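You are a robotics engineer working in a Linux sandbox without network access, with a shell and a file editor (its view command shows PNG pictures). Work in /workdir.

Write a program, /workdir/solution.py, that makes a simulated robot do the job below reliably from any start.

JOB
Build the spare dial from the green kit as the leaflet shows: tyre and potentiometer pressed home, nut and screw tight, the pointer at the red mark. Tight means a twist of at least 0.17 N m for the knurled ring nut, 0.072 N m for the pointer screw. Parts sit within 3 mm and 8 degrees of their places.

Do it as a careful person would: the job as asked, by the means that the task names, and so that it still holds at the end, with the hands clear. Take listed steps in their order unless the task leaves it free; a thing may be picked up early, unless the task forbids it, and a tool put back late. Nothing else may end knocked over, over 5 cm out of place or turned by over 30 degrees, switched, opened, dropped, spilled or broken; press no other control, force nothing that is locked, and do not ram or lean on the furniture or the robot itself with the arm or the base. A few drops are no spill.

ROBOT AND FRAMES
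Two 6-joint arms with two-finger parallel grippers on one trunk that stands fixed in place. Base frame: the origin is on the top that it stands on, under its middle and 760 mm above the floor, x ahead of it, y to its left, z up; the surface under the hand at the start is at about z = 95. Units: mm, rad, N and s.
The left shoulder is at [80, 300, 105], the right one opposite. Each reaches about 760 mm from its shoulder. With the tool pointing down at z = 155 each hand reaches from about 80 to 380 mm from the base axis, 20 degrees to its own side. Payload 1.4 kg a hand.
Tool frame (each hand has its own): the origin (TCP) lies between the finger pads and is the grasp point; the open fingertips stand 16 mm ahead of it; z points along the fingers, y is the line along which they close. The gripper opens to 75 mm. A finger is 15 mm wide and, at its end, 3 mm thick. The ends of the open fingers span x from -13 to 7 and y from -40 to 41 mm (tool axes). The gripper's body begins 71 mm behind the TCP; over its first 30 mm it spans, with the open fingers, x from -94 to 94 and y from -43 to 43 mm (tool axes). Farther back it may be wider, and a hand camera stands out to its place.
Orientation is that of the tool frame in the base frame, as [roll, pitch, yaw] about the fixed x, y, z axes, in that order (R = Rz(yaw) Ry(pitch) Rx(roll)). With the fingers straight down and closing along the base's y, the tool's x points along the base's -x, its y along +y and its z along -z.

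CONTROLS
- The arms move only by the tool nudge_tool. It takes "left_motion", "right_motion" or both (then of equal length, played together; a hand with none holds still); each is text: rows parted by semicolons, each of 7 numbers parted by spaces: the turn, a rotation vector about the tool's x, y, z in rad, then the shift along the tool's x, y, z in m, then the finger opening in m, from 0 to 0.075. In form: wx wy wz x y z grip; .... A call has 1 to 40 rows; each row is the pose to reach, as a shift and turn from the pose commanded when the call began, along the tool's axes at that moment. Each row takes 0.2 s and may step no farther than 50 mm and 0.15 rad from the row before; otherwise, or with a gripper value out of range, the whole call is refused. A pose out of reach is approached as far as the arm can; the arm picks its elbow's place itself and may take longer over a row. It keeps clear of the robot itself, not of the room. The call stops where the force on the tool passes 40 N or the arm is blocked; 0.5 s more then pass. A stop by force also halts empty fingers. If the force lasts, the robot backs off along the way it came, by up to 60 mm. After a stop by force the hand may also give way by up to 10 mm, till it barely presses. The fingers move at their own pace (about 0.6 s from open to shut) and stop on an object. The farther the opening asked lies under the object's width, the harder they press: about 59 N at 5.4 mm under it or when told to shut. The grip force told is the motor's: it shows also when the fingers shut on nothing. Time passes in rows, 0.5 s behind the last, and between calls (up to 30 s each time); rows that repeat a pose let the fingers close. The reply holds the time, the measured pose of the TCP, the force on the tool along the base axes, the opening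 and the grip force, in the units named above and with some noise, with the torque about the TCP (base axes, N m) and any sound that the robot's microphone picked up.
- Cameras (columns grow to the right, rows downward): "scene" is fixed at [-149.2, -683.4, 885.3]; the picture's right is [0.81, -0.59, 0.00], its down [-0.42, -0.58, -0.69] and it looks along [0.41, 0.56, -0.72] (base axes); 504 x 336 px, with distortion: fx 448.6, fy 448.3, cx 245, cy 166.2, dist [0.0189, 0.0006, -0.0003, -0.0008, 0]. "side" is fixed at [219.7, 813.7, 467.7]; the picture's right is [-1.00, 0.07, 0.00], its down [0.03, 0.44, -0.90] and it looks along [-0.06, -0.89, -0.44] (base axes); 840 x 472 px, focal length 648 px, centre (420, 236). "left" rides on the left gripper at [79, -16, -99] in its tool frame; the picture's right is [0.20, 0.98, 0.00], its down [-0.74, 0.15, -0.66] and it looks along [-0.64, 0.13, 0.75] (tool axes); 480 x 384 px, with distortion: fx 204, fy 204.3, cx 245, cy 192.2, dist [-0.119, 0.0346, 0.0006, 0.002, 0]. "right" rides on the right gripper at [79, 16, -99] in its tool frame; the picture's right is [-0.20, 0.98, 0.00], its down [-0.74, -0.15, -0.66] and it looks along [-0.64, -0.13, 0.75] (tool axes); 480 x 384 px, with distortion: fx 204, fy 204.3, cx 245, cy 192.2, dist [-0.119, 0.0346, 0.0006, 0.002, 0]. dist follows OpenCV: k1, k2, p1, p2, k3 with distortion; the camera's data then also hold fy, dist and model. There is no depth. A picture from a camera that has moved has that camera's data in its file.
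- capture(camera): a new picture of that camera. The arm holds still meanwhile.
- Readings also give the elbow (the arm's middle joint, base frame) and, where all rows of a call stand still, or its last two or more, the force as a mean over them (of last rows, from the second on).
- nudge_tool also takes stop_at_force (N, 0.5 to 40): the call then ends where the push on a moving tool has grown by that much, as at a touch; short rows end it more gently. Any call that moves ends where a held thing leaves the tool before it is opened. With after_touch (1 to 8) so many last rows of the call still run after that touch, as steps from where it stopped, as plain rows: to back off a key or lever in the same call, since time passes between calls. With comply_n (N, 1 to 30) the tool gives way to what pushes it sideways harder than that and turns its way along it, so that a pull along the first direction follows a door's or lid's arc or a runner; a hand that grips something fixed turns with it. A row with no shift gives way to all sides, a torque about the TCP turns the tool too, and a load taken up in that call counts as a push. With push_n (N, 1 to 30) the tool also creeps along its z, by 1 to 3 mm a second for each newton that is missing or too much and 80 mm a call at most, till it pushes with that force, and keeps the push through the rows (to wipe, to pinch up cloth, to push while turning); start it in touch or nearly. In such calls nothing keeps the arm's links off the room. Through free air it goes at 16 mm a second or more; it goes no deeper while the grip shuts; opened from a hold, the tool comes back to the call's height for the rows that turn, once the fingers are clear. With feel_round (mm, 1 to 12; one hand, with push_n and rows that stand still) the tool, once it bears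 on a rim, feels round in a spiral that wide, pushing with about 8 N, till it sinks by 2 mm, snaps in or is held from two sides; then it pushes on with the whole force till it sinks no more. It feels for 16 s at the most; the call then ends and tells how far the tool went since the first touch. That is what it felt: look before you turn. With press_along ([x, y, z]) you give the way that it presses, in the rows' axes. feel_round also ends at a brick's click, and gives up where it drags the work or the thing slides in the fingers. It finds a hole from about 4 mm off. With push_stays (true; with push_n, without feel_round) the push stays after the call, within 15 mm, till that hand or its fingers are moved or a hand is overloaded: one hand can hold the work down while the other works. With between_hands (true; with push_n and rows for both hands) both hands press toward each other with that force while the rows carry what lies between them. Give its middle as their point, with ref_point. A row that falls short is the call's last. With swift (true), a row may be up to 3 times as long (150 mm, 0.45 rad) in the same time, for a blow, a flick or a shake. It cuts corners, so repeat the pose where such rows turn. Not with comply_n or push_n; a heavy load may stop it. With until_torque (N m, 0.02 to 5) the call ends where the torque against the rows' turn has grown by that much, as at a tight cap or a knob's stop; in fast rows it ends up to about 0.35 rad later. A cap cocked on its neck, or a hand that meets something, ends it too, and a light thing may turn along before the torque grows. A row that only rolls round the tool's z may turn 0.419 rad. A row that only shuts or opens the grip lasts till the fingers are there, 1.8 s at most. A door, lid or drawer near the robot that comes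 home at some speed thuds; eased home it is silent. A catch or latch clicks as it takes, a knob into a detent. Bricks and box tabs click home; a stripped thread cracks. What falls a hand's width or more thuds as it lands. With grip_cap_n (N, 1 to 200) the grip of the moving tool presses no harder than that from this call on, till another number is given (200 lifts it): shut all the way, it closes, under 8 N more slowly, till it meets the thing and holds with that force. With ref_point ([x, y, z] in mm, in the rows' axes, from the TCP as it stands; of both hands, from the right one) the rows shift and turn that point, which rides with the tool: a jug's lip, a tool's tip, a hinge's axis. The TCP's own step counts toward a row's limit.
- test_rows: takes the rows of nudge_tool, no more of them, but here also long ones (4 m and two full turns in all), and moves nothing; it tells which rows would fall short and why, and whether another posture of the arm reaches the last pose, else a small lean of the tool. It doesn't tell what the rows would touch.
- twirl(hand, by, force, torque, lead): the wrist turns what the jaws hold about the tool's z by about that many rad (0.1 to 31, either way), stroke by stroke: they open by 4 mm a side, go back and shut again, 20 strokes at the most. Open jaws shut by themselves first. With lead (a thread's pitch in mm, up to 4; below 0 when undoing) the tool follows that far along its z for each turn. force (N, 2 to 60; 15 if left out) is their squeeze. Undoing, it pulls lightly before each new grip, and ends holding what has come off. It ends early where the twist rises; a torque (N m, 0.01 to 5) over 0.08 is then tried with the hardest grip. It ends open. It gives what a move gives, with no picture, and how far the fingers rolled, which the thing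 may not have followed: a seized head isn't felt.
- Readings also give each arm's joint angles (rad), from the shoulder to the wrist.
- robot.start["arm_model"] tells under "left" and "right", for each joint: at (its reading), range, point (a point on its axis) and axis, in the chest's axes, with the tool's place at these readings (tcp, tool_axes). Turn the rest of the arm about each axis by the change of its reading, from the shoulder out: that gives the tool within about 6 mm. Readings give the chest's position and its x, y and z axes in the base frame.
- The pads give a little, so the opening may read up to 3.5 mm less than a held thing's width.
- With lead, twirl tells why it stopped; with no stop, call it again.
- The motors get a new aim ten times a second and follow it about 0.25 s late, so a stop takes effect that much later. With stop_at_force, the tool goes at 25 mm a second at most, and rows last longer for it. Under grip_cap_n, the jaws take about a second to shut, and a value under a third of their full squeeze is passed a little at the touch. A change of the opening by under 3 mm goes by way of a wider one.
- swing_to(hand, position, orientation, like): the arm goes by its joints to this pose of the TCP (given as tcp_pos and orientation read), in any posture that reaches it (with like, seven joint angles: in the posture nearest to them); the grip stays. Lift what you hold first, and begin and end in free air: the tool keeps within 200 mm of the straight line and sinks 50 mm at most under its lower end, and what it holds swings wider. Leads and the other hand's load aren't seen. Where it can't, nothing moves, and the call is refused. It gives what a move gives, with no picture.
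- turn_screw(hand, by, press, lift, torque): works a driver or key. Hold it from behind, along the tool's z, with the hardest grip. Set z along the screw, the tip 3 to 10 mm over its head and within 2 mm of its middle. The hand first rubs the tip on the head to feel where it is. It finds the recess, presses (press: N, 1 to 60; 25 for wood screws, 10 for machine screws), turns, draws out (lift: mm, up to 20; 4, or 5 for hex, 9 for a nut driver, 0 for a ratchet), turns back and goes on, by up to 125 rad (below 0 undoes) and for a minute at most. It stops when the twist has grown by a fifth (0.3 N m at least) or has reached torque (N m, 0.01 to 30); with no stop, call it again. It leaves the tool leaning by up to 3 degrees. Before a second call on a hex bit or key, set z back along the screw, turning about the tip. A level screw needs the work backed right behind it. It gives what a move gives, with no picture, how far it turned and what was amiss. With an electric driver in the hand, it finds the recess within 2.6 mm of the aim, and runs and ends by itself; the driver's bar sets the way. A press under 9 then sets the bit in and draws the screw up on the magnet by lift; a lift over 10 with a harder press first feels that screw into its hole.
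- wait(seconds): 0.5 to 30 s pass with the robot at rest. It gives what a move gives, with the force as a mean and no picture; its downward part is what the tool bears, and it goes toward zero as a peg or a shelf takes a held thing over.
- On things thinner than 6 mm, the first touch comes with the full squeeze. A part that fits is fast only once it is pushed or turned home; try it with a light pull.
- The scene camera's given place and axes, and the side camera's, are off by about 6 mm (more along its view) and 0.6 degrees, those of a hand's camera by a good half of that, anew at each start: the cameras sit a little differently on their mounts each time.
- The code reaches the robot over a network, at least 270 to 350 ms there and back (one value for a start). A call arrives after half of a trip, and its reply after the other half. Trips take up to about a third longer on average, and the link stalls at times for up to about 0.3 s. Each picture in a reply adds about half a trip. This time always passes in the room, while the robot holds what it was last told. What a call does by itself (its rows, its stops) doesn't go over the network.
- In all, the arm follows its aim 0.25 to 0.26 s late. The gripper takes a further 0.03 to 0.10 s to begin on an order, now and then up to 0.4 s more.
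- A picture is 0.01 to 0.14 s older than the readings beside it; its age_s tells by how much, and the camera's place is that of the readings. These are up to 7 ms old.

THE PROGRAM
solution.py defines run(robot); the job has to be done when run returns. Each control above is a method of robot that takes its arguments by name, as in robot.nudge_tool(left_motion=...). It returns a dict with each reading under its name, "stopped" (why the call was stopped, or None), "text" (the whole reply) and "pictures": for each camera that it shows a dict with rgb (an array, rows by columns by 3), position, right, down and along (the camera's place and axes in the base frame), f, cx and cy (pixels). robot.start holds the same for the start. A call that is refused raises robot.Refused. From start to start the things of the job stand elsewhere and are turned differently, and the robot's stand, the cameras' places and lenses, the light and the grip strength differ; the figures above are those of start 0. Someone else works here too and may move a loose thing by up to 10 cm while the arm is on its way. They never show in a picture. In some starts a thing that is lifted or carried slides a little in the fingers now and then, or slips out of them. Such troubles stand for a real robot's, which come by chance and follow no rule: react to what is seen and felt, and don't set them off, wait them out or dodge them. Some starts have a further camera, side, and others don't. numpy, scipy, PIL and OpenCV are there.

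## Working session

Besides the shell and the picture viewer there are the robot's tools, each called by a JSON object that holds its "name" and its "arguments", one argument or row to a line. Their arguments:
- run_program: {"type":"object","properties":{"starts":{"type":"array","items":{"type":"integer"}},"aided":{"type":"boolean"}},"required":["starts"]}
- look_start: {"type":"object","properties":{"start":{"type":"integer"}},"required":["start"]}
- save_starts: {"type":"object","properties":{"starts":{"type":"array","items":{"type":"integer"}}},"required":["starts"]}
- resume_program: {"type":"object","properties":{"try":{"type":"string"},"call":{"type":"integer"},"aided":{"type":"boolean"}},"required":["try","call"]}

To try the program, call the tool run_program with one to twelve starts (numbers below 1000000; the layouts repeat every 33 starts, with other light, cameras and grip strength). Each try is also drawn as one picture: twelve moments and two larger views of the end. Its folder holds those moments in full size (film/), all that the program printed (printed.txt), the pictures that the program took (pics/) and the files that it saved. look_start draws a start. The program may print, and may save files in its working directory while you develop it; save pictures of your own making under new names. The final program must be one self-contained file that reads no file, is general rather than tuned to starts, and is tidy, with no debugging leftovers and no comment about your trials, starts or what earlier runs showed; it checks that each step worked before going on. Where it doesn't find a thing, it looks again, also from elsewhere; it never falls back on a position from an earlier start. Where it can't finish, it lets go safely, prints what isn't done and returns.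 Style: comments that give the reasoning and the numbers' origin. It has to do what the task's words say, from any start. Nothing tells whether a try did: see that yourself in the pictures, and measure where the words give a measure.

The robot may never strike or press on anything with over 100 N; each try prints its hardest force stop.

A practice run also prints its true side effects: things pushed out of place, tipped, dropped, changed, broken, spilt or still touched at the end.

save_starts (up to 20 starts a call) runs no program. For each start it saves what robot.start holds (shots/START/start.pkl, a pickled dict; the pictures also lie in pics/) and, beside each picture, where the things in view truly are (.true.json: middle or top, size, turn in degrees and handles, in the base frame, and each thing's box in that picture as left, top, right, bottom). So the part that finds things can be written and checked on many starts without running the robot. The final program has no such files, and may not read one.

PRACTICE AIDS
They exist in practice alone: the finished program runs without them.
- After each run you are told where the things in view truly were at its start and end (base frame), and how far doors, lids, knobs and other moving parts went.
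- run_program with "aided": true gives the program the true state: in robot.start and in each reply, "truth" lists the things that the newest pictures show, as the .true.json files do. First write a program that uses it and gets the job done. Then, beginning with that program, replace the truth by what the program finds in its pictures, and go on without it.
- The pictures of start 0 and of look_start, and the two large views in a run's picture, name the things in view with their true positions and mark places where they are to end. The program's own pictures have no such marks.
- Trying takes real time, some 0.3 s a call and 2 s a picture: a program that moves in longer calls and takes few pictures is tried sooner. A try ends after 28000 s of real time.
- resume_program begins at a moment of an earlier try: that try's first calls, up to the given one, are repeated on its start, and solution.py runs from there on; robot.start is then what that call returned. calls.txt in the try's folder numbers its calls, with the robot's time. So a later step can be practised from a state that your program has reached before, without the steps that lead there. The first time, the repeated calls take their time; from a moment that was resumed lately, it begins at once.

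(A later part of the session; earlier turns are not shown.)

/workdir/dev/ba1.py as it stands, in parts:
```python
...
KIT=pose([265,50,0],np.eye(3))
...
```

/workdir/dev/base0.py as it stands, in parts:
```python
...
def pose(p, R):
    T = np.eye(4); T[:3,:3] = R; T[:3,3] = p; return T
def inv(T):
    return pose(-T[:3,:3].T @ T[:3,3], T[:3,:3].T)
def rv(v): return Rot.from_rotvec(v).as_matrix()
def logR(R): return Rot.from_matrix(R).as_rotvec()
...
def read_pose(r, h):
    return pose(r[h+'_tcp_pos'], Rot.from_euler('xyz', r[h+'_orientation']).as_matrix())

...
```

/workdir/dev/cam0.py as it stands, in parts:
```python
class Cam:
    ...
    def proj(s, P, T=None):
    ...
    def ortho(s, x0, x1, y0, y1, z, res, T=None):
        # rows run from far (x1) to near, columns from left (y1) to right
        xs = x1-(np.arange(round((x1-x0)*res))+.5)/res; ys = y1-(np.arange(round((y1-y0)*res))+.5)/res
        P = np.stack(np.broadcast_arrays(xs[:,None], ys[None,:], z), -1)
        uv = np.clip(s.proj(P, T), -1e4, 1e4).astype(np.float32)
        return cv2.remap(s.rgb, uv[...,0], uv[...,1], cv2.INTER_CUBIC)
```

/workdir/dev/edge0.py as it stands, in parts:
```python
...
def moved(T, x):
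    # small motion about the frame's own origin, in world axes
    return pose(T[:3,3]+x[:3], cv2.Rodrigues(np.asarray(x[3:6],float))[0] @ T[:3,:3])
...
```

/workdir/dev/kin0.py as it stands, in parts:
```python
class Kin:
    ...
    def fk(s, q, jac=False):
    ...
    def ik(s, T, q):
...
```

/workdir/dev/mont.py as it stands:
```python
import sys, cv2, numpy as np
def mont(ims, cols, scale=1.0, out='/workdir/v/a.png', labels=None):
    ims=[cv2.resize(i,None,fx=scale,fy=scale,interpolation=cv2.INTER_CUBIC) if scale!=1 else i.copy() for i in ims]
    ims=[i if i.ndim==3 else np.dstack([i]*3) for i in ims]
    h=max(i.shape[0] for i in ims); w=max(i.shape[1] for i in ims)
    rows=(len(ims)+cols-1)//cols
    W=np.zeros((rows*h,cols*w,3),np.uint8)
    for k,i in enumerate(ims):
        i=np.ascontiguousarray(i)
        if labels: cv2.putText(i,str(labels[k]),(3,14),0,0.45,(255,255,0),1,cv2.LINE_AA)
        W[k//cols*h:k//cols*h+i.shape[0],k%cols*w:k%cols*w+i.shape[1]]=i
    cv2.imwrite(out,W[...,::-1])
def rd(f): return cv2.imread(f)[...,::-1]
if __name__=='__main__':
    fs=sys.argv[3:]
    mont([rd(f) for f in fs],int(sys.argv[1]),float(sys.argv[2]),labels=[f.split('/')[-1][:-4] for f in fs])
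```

View /workdir/v/a.png

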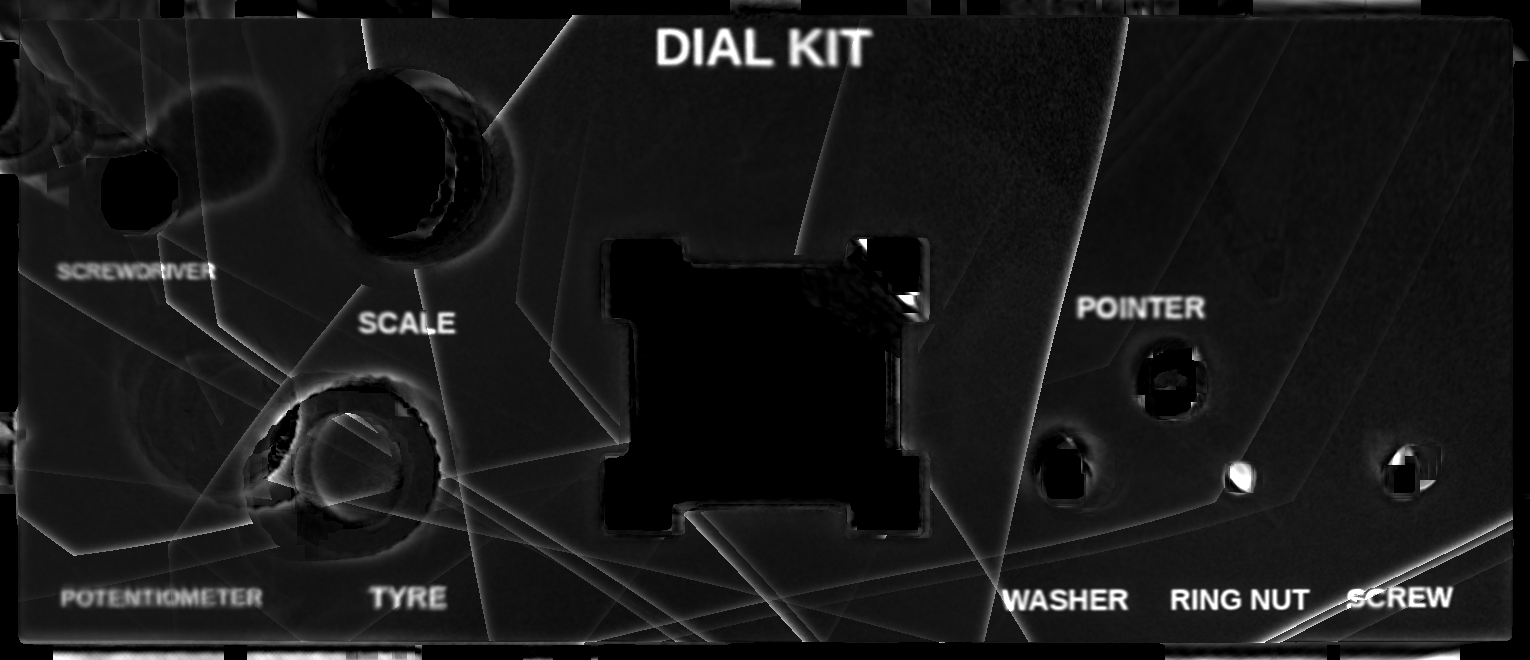

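```bash
cd /workdir/dev && cat > armfit.py <<'EOF'
exec(open('ba1.py').read().split("if __name__")[0])
Ts,G=pickle.load(open('Ts2.pkl','rb'))
st=pickle.load(open('../shots/0/start.pkl','rb'))
K={h:Kin(st,h) for h in('left','right')}
data=[];last={}
for e in log:
    if 'pic' in e: data.append((e['h'],last[e['h']],Cam(e['pic']).T))
    else: last[e['h']]=e['r']
def grav(k,q):
    # torque about each joint from rough link masses
    T=np.eye(4);ax=[];pt=[]
    for a,p,d in zip(k.ax,k.pts,q-k.q0):
        ax.append(T[:3,:3]@a);pt.append(T[:3,:3]@p+T[:3,3]);R=rv(a*d);T=T@pose(p-R@p,R)
    T=T@k.T0
    ms=[(1,1.4,(pt[1]+pt[2])/2),(2,1.0,(pt[2]+pt[3])/2),(3,.45,pt[4]),(4,.4,pt[5]),(5,.7,(T@[-40,0,-90,1])[:3])]
    return np.array([sum(m*9.81e-3*np.cross(c-pt[j],[0,0,-1])@ax[j] for l,m,c in ms if l>=j) for j in range(6)])
for h in K:
    k=K[h]; ids=[i for i,d in enumerate(data) if d[0]==h and i!=29]
    X=[inv(read_pose(data[i][1],h))@data[i][2] for i in ids]
    print(np.array([x[:3,3] for x in X]).mean(0),np.array([x[:3,3] for x in X]).std(0))
    M=pose(np.mean([x[:3,3] for x in X],0),Rot.from_matrix([x[:3,:3] for x in X]).mean().as_matrix())
    qs=[k.ik(data[i][2]@inv(M),np.array(data[i][1][h+'_joint angles'])[k.USE]) for i in ids]
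    tau=[grav(k,q) for q in qs]
    def F(x,full=False):
        out=[]
        for i,q,t in zip(ids,qs,tau):
            T=k.fk(q+x[:6]+x[6:12]*t)@moved(M,x[12:18]); O=KIT@Ts[i]
            out.append(np.r_[O[:3,3]-T[:3,3],np.degrees(logR(O[:3,:3]@T[:3,:3].T))*3])
        if full: return np.array(out)
        return np.r_[np.ravel(out)/.5,x[:6]/.03,x[6:12]/.02,x[12:15]/2,x[15:18]/.005]
    s=least_squares(F,np.zeros(18),x_scale='jac',loss='soft_l1')
    print(h,'off deg',np.degrees(s.x[:6]),'comp deg/Nm',np.degrees(s.x[6:12]),'mount',s.x[12:15],np.degrees(s.x[15:]))
    R=F(s.x,True);R[:,3:]/=3
    print('rms',R.std(0))
    for i,q,t,r in zip(ids,qs,tau,R):
        qt=k.ik(KIT@Ts[i]@inv(moved(M,s.x[12:18])),q)
        print(i,np.degrees(qt-q),t[1:5],r[:3])
EOF
time python3 armfit.py
```

```text
[ 79.54 -17.09 -99.2 ] [0.55 0.47 0.2 ]
left off deg [-2.82  1.91 -1.53  1.39 -1.69 -2.25] comp deg/Nm [ 0.   -0.07  0.33  0.43  0.5   0.  ] mount [ 0.6  -2.37 -8.81] [-0.    0.19  0.11]
rms [3.1  3.32 4.52 0.48 0.66 0.13]
0 [-2.89  1.63  0.31  1.24 -2.3  -2.34] [ 4.78  5.51  0.61 -0.  ] [ 0.97 -0.59 -0.69]
1 [-3.02  1.37  0.18  2.05 -2.14 -2.49] [ 7.34  5.48  0.61 -0.01] [-0.26  1.45  1.2 ]
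2 [-2.63  1.73 -0.73  2.43 -1.55 -2.22] [ 8.83  5.17  0.16 -0.  ] [-0.33 -0.72  2.26]
3 [-2.35  1.68 -0.56  2.38 -1.12 -1.89] [8.41 5.21 0.14 0.02] [-1.44 -1.84  0.98]
4 [-2.45  1.79 -0.84  2.57 -1.15 -1.94] [8.4  5.17 0.16 0.02] [-0.4  -1.93  1.51]
5 [-3.    1.8  -0.75  2.37 -1.48 -2.34] [8.82 5.17 0.15 0.  ] [1.76 0.04 1.83]
6 [-3.47  2.16 -1.07  2.68 -2.   -2.87] [ 8.51  5.15  0.15 -0.02] [4.14 1.16 1.34]
7 [-3.89  2.88 -1.85  3.33 -2.39 -3.28] [ 7.51  5.21  0.17 -0.03] [ 6.61  0.78 -0.58]
8 [-2.71  1.67 -0.56  2.26 -1.48 -2.29] [8.75 5.21 0.15 0.  ] [ 0.29 -0.54  1.85]
9 [-2.69  1.07  0.61  1.99 -1.34 -2.19] [10.63  5.22  0.15  0.  ] [-1.61  1.76  0.85]
10 [-2.96  1.2   0.44  2.01 -1.36 -2.26] [10.54  5.18  0.12  0.  ] [0.02 2.25 0.62]
11 [-2.71  1.34  0.23  2.53 -1.64 -2.13] [11.66  5.43  0.41  0.  ] [-1.72  1.56  0.68]
12 [-2.49  2.36 -1.44  2.39 -1.75 -2.16] [7.73 5.22 0.15 0.01] [ 2.35 -2.72  2.  ]
13 [-2.22  2.36 -1.61  2.44 -1.53 -1.85] [7.65 5.11 0.16 0.01] [ 2.86 -4.45  2.08]
14 [-2.93  1.46  0.52  0.74 -1.11 -2.23] [4.52 5.2  0.13 0.01] [ 0.78  0.55 -2.65]
15 [-2.99  3.05 -1.29  1.73 -1.28 -2.36] [4.6  5.05 0.16 0.01] [ 5.9  -1.5   0.03]
16 [-5.06  2.78 -0.44  1.13 -1.91 -4.41] [3.76 5.18 0.13 0.  ] [ 8.4   4.65 -1.11]
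17 [-6.17  0.84  2.12 -0.7  -1.19 -5.89] [3.06 4.98 0.14 0.  ] [ 7.07 11.01 -8.23]
18 [-5.65  1.73  0.67  0.8  -1.54 -4.98] [3.04 4.99 0.15 0.  ] [ 7.01  6.69 -2.77]
19 [-1.56  1.28  1.37 -0.34 -1.4  -1.01] [0.67 5.13 0.16 0.02] [ 0.63 -2.53 -6.49]
20 [-1.6   1.18  1.51 -0.45 -1.4  -1.05] [0.67 5.13 0.16 0.02] [ 0.44 -2.44 -6.98]
21 [-4.52  2.12  2.49 -2.45 -1.47 -3.85] [ 1.06  5.15  0.16 -0.01] [  6.67   1.83 -13.7 ]
22 [-4.7   1.97  2.54 -2.39 -1.56 -4.04] [ 1.07  5.13  0.16 -0.01] [  6.53   2.31 -13.73]
23 [-2.12  1.82  0.12  0.86 -1.68 -1.41] [ 3.98  5.28  0.23 -0.  ] [ 1.91 -3.31 -1.29]
24 [-2.39  1.98  0.1   0.7  -1.82 -1.69] [3.86 5.29 0.24 0.  ] [ 1.88 -2.82 -1.91]
[  79.19   16.53 -100.39] [0.11 0.24 0.27]
right off deg [-0.9  -0.33 -0.05 -0.09 -1.48  0.42] comp deg/Nm [ 0.    0.03  0.18 -1.5   0.01 -0.  ] mount [-1.97 -0.68  6.91] [ 0.13 -0.2   0.03]
rms [1.4  0.49 0.73 0.24 0.29 0.13]
25 [-1.05  0.09  0.76 -0.74 -1.76  0.23] [3.01 5.4  0.45 0.  ] [1.05 0.26 0.05]
26 [-0.78 -0.34  0.88 -0.34 -1.27  0.71] [ 7.15  5.21  0.15 -0.  ] [-0.8   0.34  0.57]
27 [-0.97 -0.04  0.65 -0.5  -1.45  0.29] [ 5.17  5.09  0.15 -0.  ] [ 1.35  0.41 -0.28]
28 [-1.71  0.6   0.59 -0.7  -2.37 -0.5 ] [ 5.22  4.99  0.15 -0.  ] [ 3.69 -0.83 -1.84]
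30 [-0.75 -0.27  0.89 -0.28 -1.31  0.46] [7.46 5.14 0.16 0.  ] [-0.61 -0.    0.48]
31 [-0.84 -0.2   0.84 -0.26 -1.37  0.38] [7.55 5.03 0.16 0.  ] [-0.17 -0.18  0.38]
32 [-0.97 -0.17  1.16 -0.38 -1.49  0.52] [10.74  5.18  0.16  0.02] [ 0.04 -0.52 -0.  ]
33 [-0.93 -0.17  1.39 -0.48 -1.32  0.59] [11.12  5.2   0.14 -0.01] [-0.5  -0.94 -0.56]
real	0m2.313s
user	0m2.312s
sys	0m0.075s
```

```bash
cd /workdir/dev && cat > armfit2.py <<'EOF'
exec(open('armfit.py').read().split("for h in K:")[0])
for h in K:
    k=K[h]; ids=[i for i,d in enumerate(data) if d[0]==h and i!=29]
    for i in ids:
        r=data[i][1]; Tr=read_pose(r,h); X=inv(Tr)@data[i][2]
        O=KIT@Ts[i]@inv(X); q=np.array(r[h+'_joint angles'])[k.USE]
        az=q[0]*(-1 if h=='left' else 1); Rz=rv([0,0,-az])
        w=np.degrees(logR(O[:3,:3]@Tr[:3,:3].T))
        print(i,q,'dp',O[:3,3]-Tr[:3,3],'rot(arm)',Rz@w,'X',X[:3,3])
EOF
python3 armfit2.py
```

```text
0 [ 0.4  -0.09  1.64  1.33  1.58  0.05] dp [-3.86  7.78 -0.14] rot(arm) [-1.75  3.29 -0.03] X [ 79.98 -17.13 -99.33]
1 [0.78 0.22 1.3  1.35 1.59 0.09] dp [ 0.45 14.74 -0.54] rot(arm) [-1.58  3.75 -0.01] X [ 79.46 -17.55 -99.12]
2 [0.78 0.45 1.21 1.48 1.58 0.08] dp [ 2.22 12.16  3.81] rot(arm) [-1.69  3.56  0.34] X [ 79.32 -17.31 -99.18]
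3 [0.74 0.39 1.46 1.3  1.57 0.74] dp [ 1.74 10.78  3.68] rot(arm) [-1.39  3.6   0.39] X [ 80.37 -16.77 -99.27]
4 [0.74 0.4  1.58 1.16 1.57 0.74] dp [ 2.   11.32  4.14] rot(arm) [-1.41  3.6   0.43] X [ 79.98 -16.88 -98.96]
5 [0.82 0.45 1.51 1.18 1.57 0.04] dp [ 3.69 14.56  3.4 ] rot(arm) [-1.64  3.54  0.6 ] X [ 79.38 -17.77 -99.23]
6 [ 0.91  0.41  1.57  1.16  1.57 -0.66] dp [ 5.58 16.92  1.7 ] rot(arm) [-2.09  3.82  0.55] X [ 78.89 -17.55 -99.38]
7 [ 0.95  0.28  1.66  1.21  1.57 -1.49] dp [ 8.52 17.1  -0.67] rot(arm) [-2.46  4.23  0.59] X [ 78.08 -16.74 -99.32]
8 [0.83 0.43 1.44 1.27 1.57 0.04] dp [ 2.58 13.19  3.47] rot(arm) [-1.63  3.49  0.35] X [ 79.3  -17.38 -99.37]
9 [1.07 0.7  1.1  1.34 1.57 0.03] dp [ 6.19 17.16  1.43] rot(arm) [-1.49  3.79  0.43] X [ 78.92 -17.66 -99.41]
10 [1.09 0.69 1.21 1.26 1.57 0.04] dp [ 7.78 17.75  1.46] rot(arm) [-1.57  3.77  0.65] X [ 79.28 -17.45 -99.41]
11 [ 1.17  0.83  0.85  1.32  1.57 -0.05] dp [ 8.71 19.46 -1.75] rot(arm) [-1.46  4.21  0.3 ] X [ 79.2  -17.61 -99.15]
12 [0.44 0.3  1.46 1.38 1.57 0.44] dp [0.87 7.84 4.38] rot(arm) [-1.96  3.41  0.27] X [ 80.27 -16.77 -99.21]
13 [0.42 0.31 1.72 1.1  1.57 0.42] dp [-0.26  6.89  4.95] rot(arm) [-1.71  3.3   0.29] X [ 79.82 -16.71 -99.07]
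14 [ 0.47 -0.08  1.89  1.35  1.57  0.47] dp [-0.51  7.34  2.97] rot(arm) [-1.34  2.83  0.64] X [ 80.2  -16.81 -99.16]
15 [ 0.47 -0.05  2.13  1.06  1.57  0.47] dp [1.38 6.41 4.75] rot(arm) [-1.53  3.59  0.56] X [ 80.31 -16.81 -99.4 ]
16 [ 0.65 -0.17  2.09  1.23  1.57  0.13] dp [ 4.14 10.96  3.66] rot(arm) [-2.24  3.48  0.6 ] X [ 79.59 -17.55 -99.54]
17 [ 0.92 -0.23  2.35  1.03  1.57  0.06] dp [ 4.83 17.42 -0.87] rot(arm) [-1.45  2.29  0.2 ] X [ 79.04 -17.16 -99.28]
18 [ 0.94 -0.23  2.35  1.03  1.57 -0.01] dp [ 3.56 14.77  3.15] rot(arm) [-1.82  3.24  0.6 ] X [ 79.45 -17.11 -98.83]
19 [ 0.02 -0.55  2.16  1.53  1.57  0.73] dp [-0.9  -3.18  2.35] rot(arm) [-1.58  2.42  0.46] X [ 80.02 -16.19 -98.89]
20 [ 0.02 -0.55  2.16  1.53  1.57  0.73] dp [-0.96 -3.1   1.92] rot(arm) [-1.58  2.35  0.46] X [ 79.95 -16.12 -98.89]
21 [ 0.47 -0.51  2.14  1.5   1.57 -0.38] dp [ 2.74  4.03 -5.65] rot(arm) [-1.53  2.21  0.57] X [ 79.48 -17.16 -98.99]
22 [ 0.47 -0.5   2.11  1.53  1.57 -0.39] dp [ 2.8   4.21 -5.56] rot(arm) [-1.62  2.16  0.57] X [ 79.48 -17.44 -98.91]
23 [ 0.14 -0.15  1.88  1.37  1.6   0.56] dp [-1.97  1.15  3.4 ] rot(arm) [-1.81  2.94  0.57] X [ 80.   -16.12 -99.5 ]
24 [ 0.35 -0.17  1.89  1.38  1.54 -0.78] dp [-3.1   4.89  1.33] rot(arm) [-1.69  2.79  0.55] X [ 78.77 -17.42 -99.32]
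25 [ 0.56 -0.29  1.88  1.38  1.57  0.03] dp [ 3.04  2.98 -9.55] rot(arm) [ 1.64 -0.1  -1.04] X [ 79.18  16.47 -99.9 ]
26 [0.75 0.23 1.51 1.4  1.57 0.05] dp [ 0.56 -0.41 -8.39] rot(arm) [ 1.12  0.   -1.52] X [  79.01   16.54 -100.28]
27 [ 0.67  0.01  2.03  1.1   1.58 -0.02] dp [ 0.91  0.55 -9.11] rot(arm) [ 1.32 -0.11 -1.29] X [  79.08   16.38 -100.59]
28 [ 0.67  0.03  2.09  1.02  1.58 -0.03] dp [  1.68   0.21 -11.25] rot(arm) [ 2.25  0.24 -1.25] X [  79.4    16.02 -100.59]
30 [0.79 0.28 1.72 1.13 1.57 0.09] dp [-0.06 -1.12 -8.55] rot(arm) [ 1.16  0.15 -1.24] X [  79.14   16.71 -100.14]
31 [0.79 0.3  1.79 1.04 1.57 0.09] dp [ 0.13 -1.46 -8.62] rot(arm) [ 1.22  0.18 -1.26] X [  79.24   16.86 -100.77]
32 [0.9  0.72 0.93 1.48 1.57 0.9 ] dp [ 3.04 -3.71 -9.18] rot(arm) [ 1.25  0.59 -1.52] X [  79.28   16.49 -100.58]
33 [ 1.04  0.78  0.97  1.4   1.57 -0.53] dp [  0.95  -2.42 -11.38] rot(arm) [ 1.3   0.49 -1.57] X [  79.19   16.75 -100.29]
```

```bash
cd /workdir/dev && cat > armfit3.py <<'EOF'
exec(open('armfit.py').read().split("for h in K:")[0])
for h in K:
    k=K[h]; ids=[i for i,d in enumerate(data) if d[0]==h and i not in (29,17,28)]
    # camera offset = tool-fixed + base-fixed part?
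    A=[];b=[]
    for i in ids:
        Tr=read_pose(data[i][1],h); A.append(np.c_[Tr[:3,:3],np.eye(3)]); b.append(data[i][2][:3,3]-Tr[:3,3])
    A=np.vstack(A);b=np.concatenate(b); x=np.linalg.lstsq(A,b,rcond=None)[0]; print('cam-tcp',x,(A@x-b).std())
    X=[inv(read_pose(data[i][1],h))@data[i][2] for i in ids]
    M=pose(x[:3],Rot.from_matrix([x[:3,:3] for x in X]).mean().as_matrix())
    qs=[k.ik(pose(-x[3:],np.eye(3))@data[i][2]@inv(M),np.array(data[i][1][h+'_joint angles'])[k.USE]) for i in ids]
    tau=[grav(k,q) for q in qs]
    def F(x,full=False):
        out=[]
        for i,q,t in zip(ids,qs,tau):
            T=moved(np.eye(4),x[18:24])@k.fk(q+x[:6]+x[6:12]*t)@moved(M,x[12:18]); O=KIT@Ts[i]
            out.append(np.r_[O[:3,3]-T[:3,3],np.degrees(logR(O[:3,:3]@T[:3,:3].T))*3])
        if full: return np.array(out)
        return np.r_[np.ravel(out)/.5,x[:6]/.03,x[6:12]/.02,x[12:15]/2,x[15:18]/.005,x[18:21]/20,x[21:24]/.01]
    s=least_squares(F,np.zeros(24),x_scale='jac',loss='soft_l1'); x=s.x
    print(h,'off deg',np.degrees(x[:6]),'comp deg/Nm',np.degrees(x[6:12]),'mount',x[12:15],np.degrees(x[15:18]),'base',x[18:21],np.degrees(x[21:]))
    R=F(s.x,True);R[:,3:]/=3
    print('rms',R.std(0))
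    if h=='left':
      for i,r in zip(ids,R): print(i,r)
    q=np.array(st[h+'_joint angles'])[k.USE]
    print('at start',(moved(np.eye(4),x[18:24])@k.fk(q+x[:6]+x[6:12]*grav(k,q)))[:3,3]-k.fk(q)[:3,3])
EOF
python3 armfit3.py
```

```text
cam-tcp [ 79.04 -16.42 -99.2   -1.01  -0.41  -0.02] 0.18220467695440606
left off deg [-0.38 -1.54  0.55  3.54 -2.21  0.06] comp deg/Nm [0.   0.12 0.05 0.93 0.1  0.  ] mount [ 1.07  0.37 -0.84] [-0.09 -0.3  -0.02] base [18.91  2.43 -3.91] [ 0.27 -0.44 -0.02]
rms [1.71 1.13 2.02 0.14 0.3  0.11]
0 [-0.12  1.39 -0.05 -0.09 -0.   -0.  ]
1 [ 0.08  0.21  0.28 -0.05 -0.04  0.01]
2 [-0.16 -0.26  0.44 -0.05  0.07 -0.18]
3 [-0.57 -1.19 -0.21  0.04 -0.04 -0.15]
4 [-0.35 -1.03  0.39  0.02 -0.04 -0.09]
5 [ 0.22  0.57  0.08 -0.03  0.01  0.07]
6 [1.46 1.49 0.09 0.04 0.38 0.01]
7 [ 4.43  1.18 -0.32  0.2   0.7   0.05]
8 [-0.72 -0.4   0.1  -0.06 -0.03 -0.18]
9 [-1.27 -0.13 -0.5  -0.04 -0.15 -0.11]
10 [-0.1   0.07 -0.7  -0.07 -0.07  0.08]
11 [-0.34 -0.39  0.08 -0.01 -0.2   0.05]
12 [ 1.53  2.18  0.09 -0.31  0.24 -0.24]
13 [-0.19  0.85  0.29 -0.11  0.05 -0.22]
14 [-0.19  0.38 -1.62  0.15 -0.2   0.1 ]
15 [ 2.4  -1.1   1.15  0.31  0.53  0.04]
16 [ 4.91  1.04  1.18 -0.15  0.86  0.08]
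18 [-0.29 -0.5   0.96  0.13  0.35  0.08]
19 [-0.32 -0.13  0.12  0.1  -0.01 -0.03]
20 [-0.52 -0.04 -0.37  0.09 -0.09 -0.03]
21 [ 2.75 -2.58 -6.93  0.14 -0.36  0.07]
22 [ 2.93 -2.2  -6.95  0.04 -0.36  0.06]
23 [ 0.25  1.36 -0.03 -0.13  0.09  0.15]
24 [-2.15 -0.48  0.02  0.24 -0.17  0.13]
at start [-0.41 -2.47  4.07]
cam-tcp [  79.09   16.58 -100.04   -0.08   -0.04    0.32] 0.19113067687520224
right off deg [-0.49 -0.11 -0.31 -0.43 -2.03  0.85] comp deg/Nm [-0.    0.02  0.29 -1.2   0.   -0.  ] mount [-1.61  0.15  2.43] [ 0.18 -0.13  0.01] base [ 4.87 -3.07 -4.95] [-0.21 -0.61 -0.04]
rms [0.64 0.64 0.28 0.06 0.15 0.12]
at start [ 2.21  1.24 -4.94]
```

```bash
cd /workdir/dev && cat > t.py <<'EOF'
for f in ['base0','kin0','cam0']: exec(open(f+'.py').read())
import matplotlib; matplotlib.use('Agg'); import matplotlib.pyplot as plt
EOF
python3 t.py; cat > t.py <<'EOF'
for f in ['base0','kin0','cam0']: exec(open(f+'.py').read())
log=pickle.load(open('../runs/004_start0/log.pkl','rb'))
st=pickle.load(open('../shots/0/start.pkl','rb'))
k=Kin(st,'left'); pc=None; n=0
np.set_printoptions(precision=1)
for e in log:
    if 'pic' in e or e['h']!='left': continue
    if 'reach' in e['r']['text']: break
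    q0=np.array(e['r']['left_joint angles'])[k.USE]
    q=k.ik(read_pose(e['r'],'left'),q0); qc=k.ik(e['cmd'],q0)
    if pc is not None and (n<40 or n>54): print(n,'dcmd',np.round((qc-pc)*1000).astype(int),' dq',np.round((q-pq)*1000).astype(int),' err',(qc-q)*1000)
    pc=qc;pq=q;n+=1
EOF
python3 t.py
```

```text
1 dcmd [ 386 -284   98   12   11   35]  dq [ 388 -284   98    6    9   44]  err [-3.  -2.9  1.4  1.9  2.4 -8.2]
2 dcmd [ 390  309 -331   23   11   40]  dq [ 386  307 -332   21   10   34]  err [ 1.5 -1.3  2.8  4.   2.6 -1.8]
3 dcmd [-10 225 -88 124 -23  -7]  dq [ -5 226 -94 129 -15  -7]  err [-3.3 -2.6  8.6 -1.4 -5.  -1.8]
4 dcmd [ -36  -62  247 -185    0  662]  dq [ -37  -56  248 -181   -4  661]  err [-1.8 -8.8  8.  -5.9 -1.4 -0.2]
5 dcmd [   0   14  119 -134    0    0]  dq [   1    2  123 -137   -1    1]  err [-3.1  3.4  4.3 -2.4 -0.1 -1.5]
6 dcmd [  83   50  -71   22    0 -703]  dq [  74   51  -67   17    1 -701]  err [ 5.2  1.6  0.3  2.  -0.7 -3.7]
7 dcmd [  85  -40   58  -18    0 -701]  dq [  90  -35   58  -15    1 -699]  err [ 0.1 -4.1  0.  -0.9 -1.8 -5.1]
8 dcmd [  50 -139   87   51    0 -823]  dq [  47 -136   86   48    0 -826]  err [ 3.1 -6.4  1.9  2.8 -1.9 -1.7]
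9 dcmd [-134  169 -230   61    0 1524]  dq [-128  157 -220   59   -1 1522]  err [-3.3  5.1 -8.2  5.1 -0.7 -0.1]
10 dcmd [-1  1 -2  1  0 -1]  dq [-3  4 -9  3 -1  0]  err [-0.8  2.1 -1.7  2.6  0.3 -0.6]
11 dcmd [-1  1 -2  1  0 -1]  dq [-1  0 -3  0  0 -1]  err [-0.3  3.4 -1.2  2.9  0.2 -0.1]
12 dcmd [-1  1 -2  1  0 -1]  dq [0 0 0 0 0 2]  err [-0.9  4.8 -3.3  3.5  0.4 -2.7]
13 dcmd [-1  1 -2  1  0 -1]  dq [0 0 0 0 0 0]  err [-1.9  6.2 -5.3  4.1  0.4 -3.7]
14 dcmd [-2  3 -4  1  0 -2]  dq [-4  1 -1 -1  0 -4]  err [ 0.5  7.7 -8.6  6.   0.4 -1.3]
15 dcmd [-2  3 -4  1  0 -2]  dq [ -1   5 -10   2   1  -1]  err [-0.6  5.1 -3.   4.9 -0.6 -2.4]
16 dcmd [-4  6 -8  3  0 -4]  dq [-4  5 -3  1 -1 -4]  err [-0.1  5.7 -8.   6.3  0.3 -1.9]
17 dcmd [ 2 -3  4 -1  0  2]  dq [ 1 -1  0  1  0  1]  err [ 0.5  3.8 -4.   4.2  0.3 -1.3]
18 dcmd [ 2 -3  4 -1  0  2]  dq [0 0 0 0 0 0]  err [ 2.2  1.2 -0.3  3.1  0.3  0.4]
19 dcmd [ 2 -3  4 -1  0  2]  dq [ 2  0  3 -1  0  0]  err [ 1.9 -1.8  1.   2.8  0.5  2.1]
20 dcmd [ 2 -3  4 -1  0  2]  dq [ 1 -2 10 -1  0  1]  err [ 2.6 -2.2 -4.6  2.9  0.7  2.8]
21 dcmd [ 4 -6  8 -3  0  4]  dq [ 3  0 -1  1  0  3]  err [ 3.7 -8.2  4.5 -0.2  0.7  3.9]
22 dcmd [ 4 -6  8 -2  0  4]  dq [ 1 -4  6 -2  0  1]  err [ 6.3 -9.8  6.2 -0.5  0.7  6.5]
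23 dcmd [ 4 -6  8 -2  0  4]  dq [ 7 -9 10  0  0  7]  err [ 3.3 -6.7  4.4 -2.7  0.8  3.5]
24 dcmd [ -8  11 -16   5   0  -8]  dq [-5  3 -7  0  1 -3]  err [ 0.3  1.6 -4.3  2.7 -0.6 -1.5]
25 dcmd [-1 -1  2 -1  0 -1]  dq [-1 -1  1  0  0 -1]  err [ 0.5  0.8 -2.7  1.9 -0.6 -1.3]
26 dcmd [-1 -1  2 -1  0 -1]  dq [0 0 0 0 0 0]  err [-0.4 -0.7 -0.6  1.3 -0.6 -2.2]
27 dcmd [-1 -1  2 -1  0 -1]  dq [ 0 -1  1 -1  0  0]  err [-1.1 -1.5  0.7  1.7 -0.6 -2.9]
28 dcmd [-1 -1  2 -1  0 -1]  dq [0 0 0 0 0 0]  err [-2.  -3.   2.9  1.1 -0.6 -3.8]
29 dcmd [-2 -3  4 -1  0 -2]  dq [-4 -2  7 -1  0 -4]  err [ 0.  -3.9 -0.1  1.  -0.5 -1.8]
30 dcmd [-2 -3  4 -1  0 -2]  dq [-3 -2  4 -1  0 -3]  err [ 0.8 -4.4  0.3  1.1 -0.5 -1.1]
31 dcmd [-4 -6  8 -3  0 -4]  dq [-3 -6  6  2  0 -3]  err [ 0.4 -4.5  2.4 -2.9 -0.4 -1.4]
32 dcmd [ 2  3 -4  1  0  2]  dq [1 0 0 0 0 1]  err [ 1.6 -1.9 -1.3 -1.8 -0.5 -0.2]
33 dcmd [ 2  3 -4  1  0  2]  dq [ 2  0 -4 -1 -1  0]  err [ 1.4  0.9 -1.7  0.8  0.4  1.6]
34 dcmd [ 2  3 -4  1  0  2]  dq [ 0  2 -5  2  0  0]  err [ 2.9  1.9 -0.4  0.5  0.4  3.1]
35 dcmd [ 2  3 -4  1  0  2]  dq [ 2  2 -4  1  1  2]  err [ 3.2  3.  -1.   1.  -0.7  3.4]
36 dcmd [ 4  6 -9  3  0  4]  dq [ 4  5 -8  1  0  4]  err [ 2.8  3.8 -1.1  2.2 -0.7  3. ]
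37 dcmd [ 4  6 -9  3  0  4]  dq [ 2  5 -6  1  0  2]  err [ 4.4  4.7 -4.   4.2 -0.7  4.6]
38 dcmd [ 3  6 -9  3  0  3]  dq [  4   9 -16   7   0   4]  err [ 4.1  1.4  3.6  0.  -0.8  4.3]
39 dcmd [ -7 -12  17  -5   0  -7]  dq [-4 -1 14 -3 -2  0]  err [ 1.4 -9.5  7.4 -2.8  0.8 -2.4]
55 dcmd [ 249  262 -331   68    0  -13]  dq [ 251  255 -333   71    1   -9]  err [-1.   3.6 -4.9  1.2 -0.4 -4.6]
56 dcmd [ 20 -19 112 -92   0  20]  dq [ 16  -6 107 -87   0  14]  err [ 3.4 -9.5 -0.6 -3.9 -0.   1.8]
57 dcmd [  77  162 -374   73   -7  -97]  dq [  78  142 -363   63   -4  -92]  err [  2.6  11.1 -11.6   6.1  -3.7  -2.6]
58 dcmd [-356 -402  430  112    7  167]  dq [-355 -382  412  117    2  161]  err [ 1.8 -9.2  6.7  0.7  1.8  3.3]
59 dcmd [-370 -137  190  -52    0  328]  dq [-370 -143  198  -56    2  328]  err [ 1.9 -3.4 -1.1  4.2 -0.5  3.5]
60 dcmd [ -26    7  270 -277    0  -26]  dq [ -19    1  267 -274    0  -17]  err [-4.8  2.7  1.7  0.8 -0.6 -5.4]
61 dcmd [   0  -24 -248  272    0    0]  dq [  -2  -19 -244  271    0   -3]  err [-3.  -2.1 -2.   1.6 -0.6 -2.4]
62 dcmd [  58 -372  411  -39    0   58]  dq [  48 -368  407  -31   -1   49]  err [ 7.4 -6.1  1.9 -6.  -0.   7. ]
63 dcmd [   0   36  248 -283    0    0]  dq [   3   28  242 -284    0    3]  err [ 4.3  1.3  8.1 -5.1 -0.4  3.8]
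64 dcmd [ 178 -129  -49  177    0 -346]  dq [ 175 -119  -41  171   -2 -344]  err [ 6.5 -8.4  0.1  1.5  1.3  1.5]
65 dcmd [ 281  -57  267 -210    0  -68]  dq [ 274  -62  260 -200   -1  -70]  err [13.1 -3.2  7.7 -9.4  1.9  3.1]Traceback (most recent call last):
  File "/workdir/dev/t.py", line 2, in <module>
    import matplotlib; matplotlib.use('Agg'); import matplotlib.pyplot as plt
    ^^^^^^^^^^^^^^^^^
ModuleNotFoundError: No module named 'matplotlib'
```

```bash
cd /workdir/dev && cat > mklabels.py <<'EOF'
exec(open('ba1.py').read().split("if __name__")[0])
import zlib, base64, textwrap
Ts,G=pickle.load(open('Ts2.pkl','rb')); cams=[Cam(e['pic']) for e in P]
# centre x, centre y, height, width (mm)
L=[('DIAL KIT',114,0,16,76),('SCREWDRIVER',39.5,209.5,8,56),('SCALE',22,119,10,36),('POINTER',27,-125.5,10,46),('POTENTIOMETER',-69.5,201,8,72),('TYRE',-69.5,119,10,28),('WASHER',-70,-100,10,46),('RING NUT',-70,-158,10,50),('SCREW',-69.5,-212,10,38)]
ims=[];bits=[]
for name,x,y,h,w in L:
    C=[]
    for i,(cam,T) in enumerate(zip(cams,Ts)):
        if i in(29,17,28): continue
        c=np.array([[x+a*h/2,y+b*w/2,12] for a in(-1,1) for b in(-1,1)]); uv=cam.proj(c,T); X=(c-T[:3,3])@T[:3,:3]
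        if not((uv>3).all() and (uv<[476,380]).all() and (X[:,2]>10).all() and (np.linalg.norm(X[:,:2],axis=1)<1.7*X[:,2]).all()): continue
        o=cam.ortho(x-h/2,x+h/2,y-w/2,y+w/2,12,8,T).astype(np.float32)
        g=(o[...,1]-o[...,0])/(o[...,1]+o[...,0]+10)
        if np.percentile(np.r_[g[0],g[-1],g[:,0],g[:,-1]],8)<0.06: continue
        u=cam.proj(np.array([[x,y,12],[x+1,y,12],[x,y+1,12]]),T); s=np.linalg.svd(u[1:]-u[0])[1][1]
        r=o[...,0]; lo=cv2.blur(np.percentile(r,5,axis=0)[None],(81,1)); hi=cv2.blur(cv2.dilate(r.max(0)[None],np.ones((1,49))),(41,1))
        C.append((s,((r-lo)/(hi-lo)).astype(np.float32),i))
    C.sort(key=lambda c:-c[0]); C=C[:5]
    A=np.average([c[1] for c in C],0,[c[0]**5 for c in C]).astype(np.float32)
    A=A+1.0*(A-cv2.GaussianBlur(A,(0,0),4))
    B=cv2.resize(A,(w*2,h*2),interpolation=cv2.INTER_AREA)>0.58
    print(name,[(round(c[0],2),c[2]) for c in C])
    bits.append(B.ravel()); ims+=[np.clip(A*200,0,255).astype(np.uint8),cv2.resize(B.astype(np.uint8)*255,None,fx=4,fy=4,interpolation=cv2.INTER_NEAREST)]
s=base64.b64encode(zlib.compress(np.packbits(np.concatenate(bits)).tobytes(),9)).decode()
print(len(s)); open('labels.txt','w').write('\n'.join("    '%s'"%l for l in textwrap.wrap(s,92)))
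mont(ims,4,0.7)
EOF
python3 mklabels.py
```

```text
DIAL KIT [(np.float64(1.13), 7), (np.float64(0.83), 33), (np.float64(0.77), 13), (np.float64(0.73), 9), (np.float64(0.72), 10)]
SCREWDRIVER [(np.float64(0.94), 13), (np.float64(0.89), 2), (np.float64(0.78), 12), (np.float64(0.78), 0), (np.float64(0.75), 24)]
SCALE [(np.float64(1.36), 13), (np.float64(1.26), 5), (np.float64(1.23), 7), (np.float64(1.12), 8), (np.float64(0.98), 12)]
POINTER [(np.float64(0.99), 11), (np.float64(0.95), 4), (np.float64(0.94), 31), (np.float64(0.9), 30), (np.float64(0.88), 3)]
POTENTIOMETER [(np.float64(1.14), 15), (np.float64(1.09), 18), (np.float64(0.96), 23), (np.float64(0.9), 24), (np.float64(0.89), 14)]
TYRE [(np.float64(1.38), 15), (np.float64(1.14), 4), (np.float64(1.0), 14), (np.float64(0.99), 3), (np.float64(0.9), 20)]
WASHER [(np.float64(1.41), 31), (np.float64(1.27), 30), (np.float64(1.22), 10), (np.float64(1.14), 9), (np.float64(1.13), 32)]
RING NUT [(np.float64(1.9), 31), (np.float64(1.61), 30), (np.float64(1.13), 11), (np.float64(1.09), 26), (np.float64(1.05), 27)]
SCREW [(np.float64(1.35), 27), (np.float64(0.88), 25), (np.float64(0.79), 11), (np.float64(0.64), 9), (np.float64(0.54), 5)]
1468
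```

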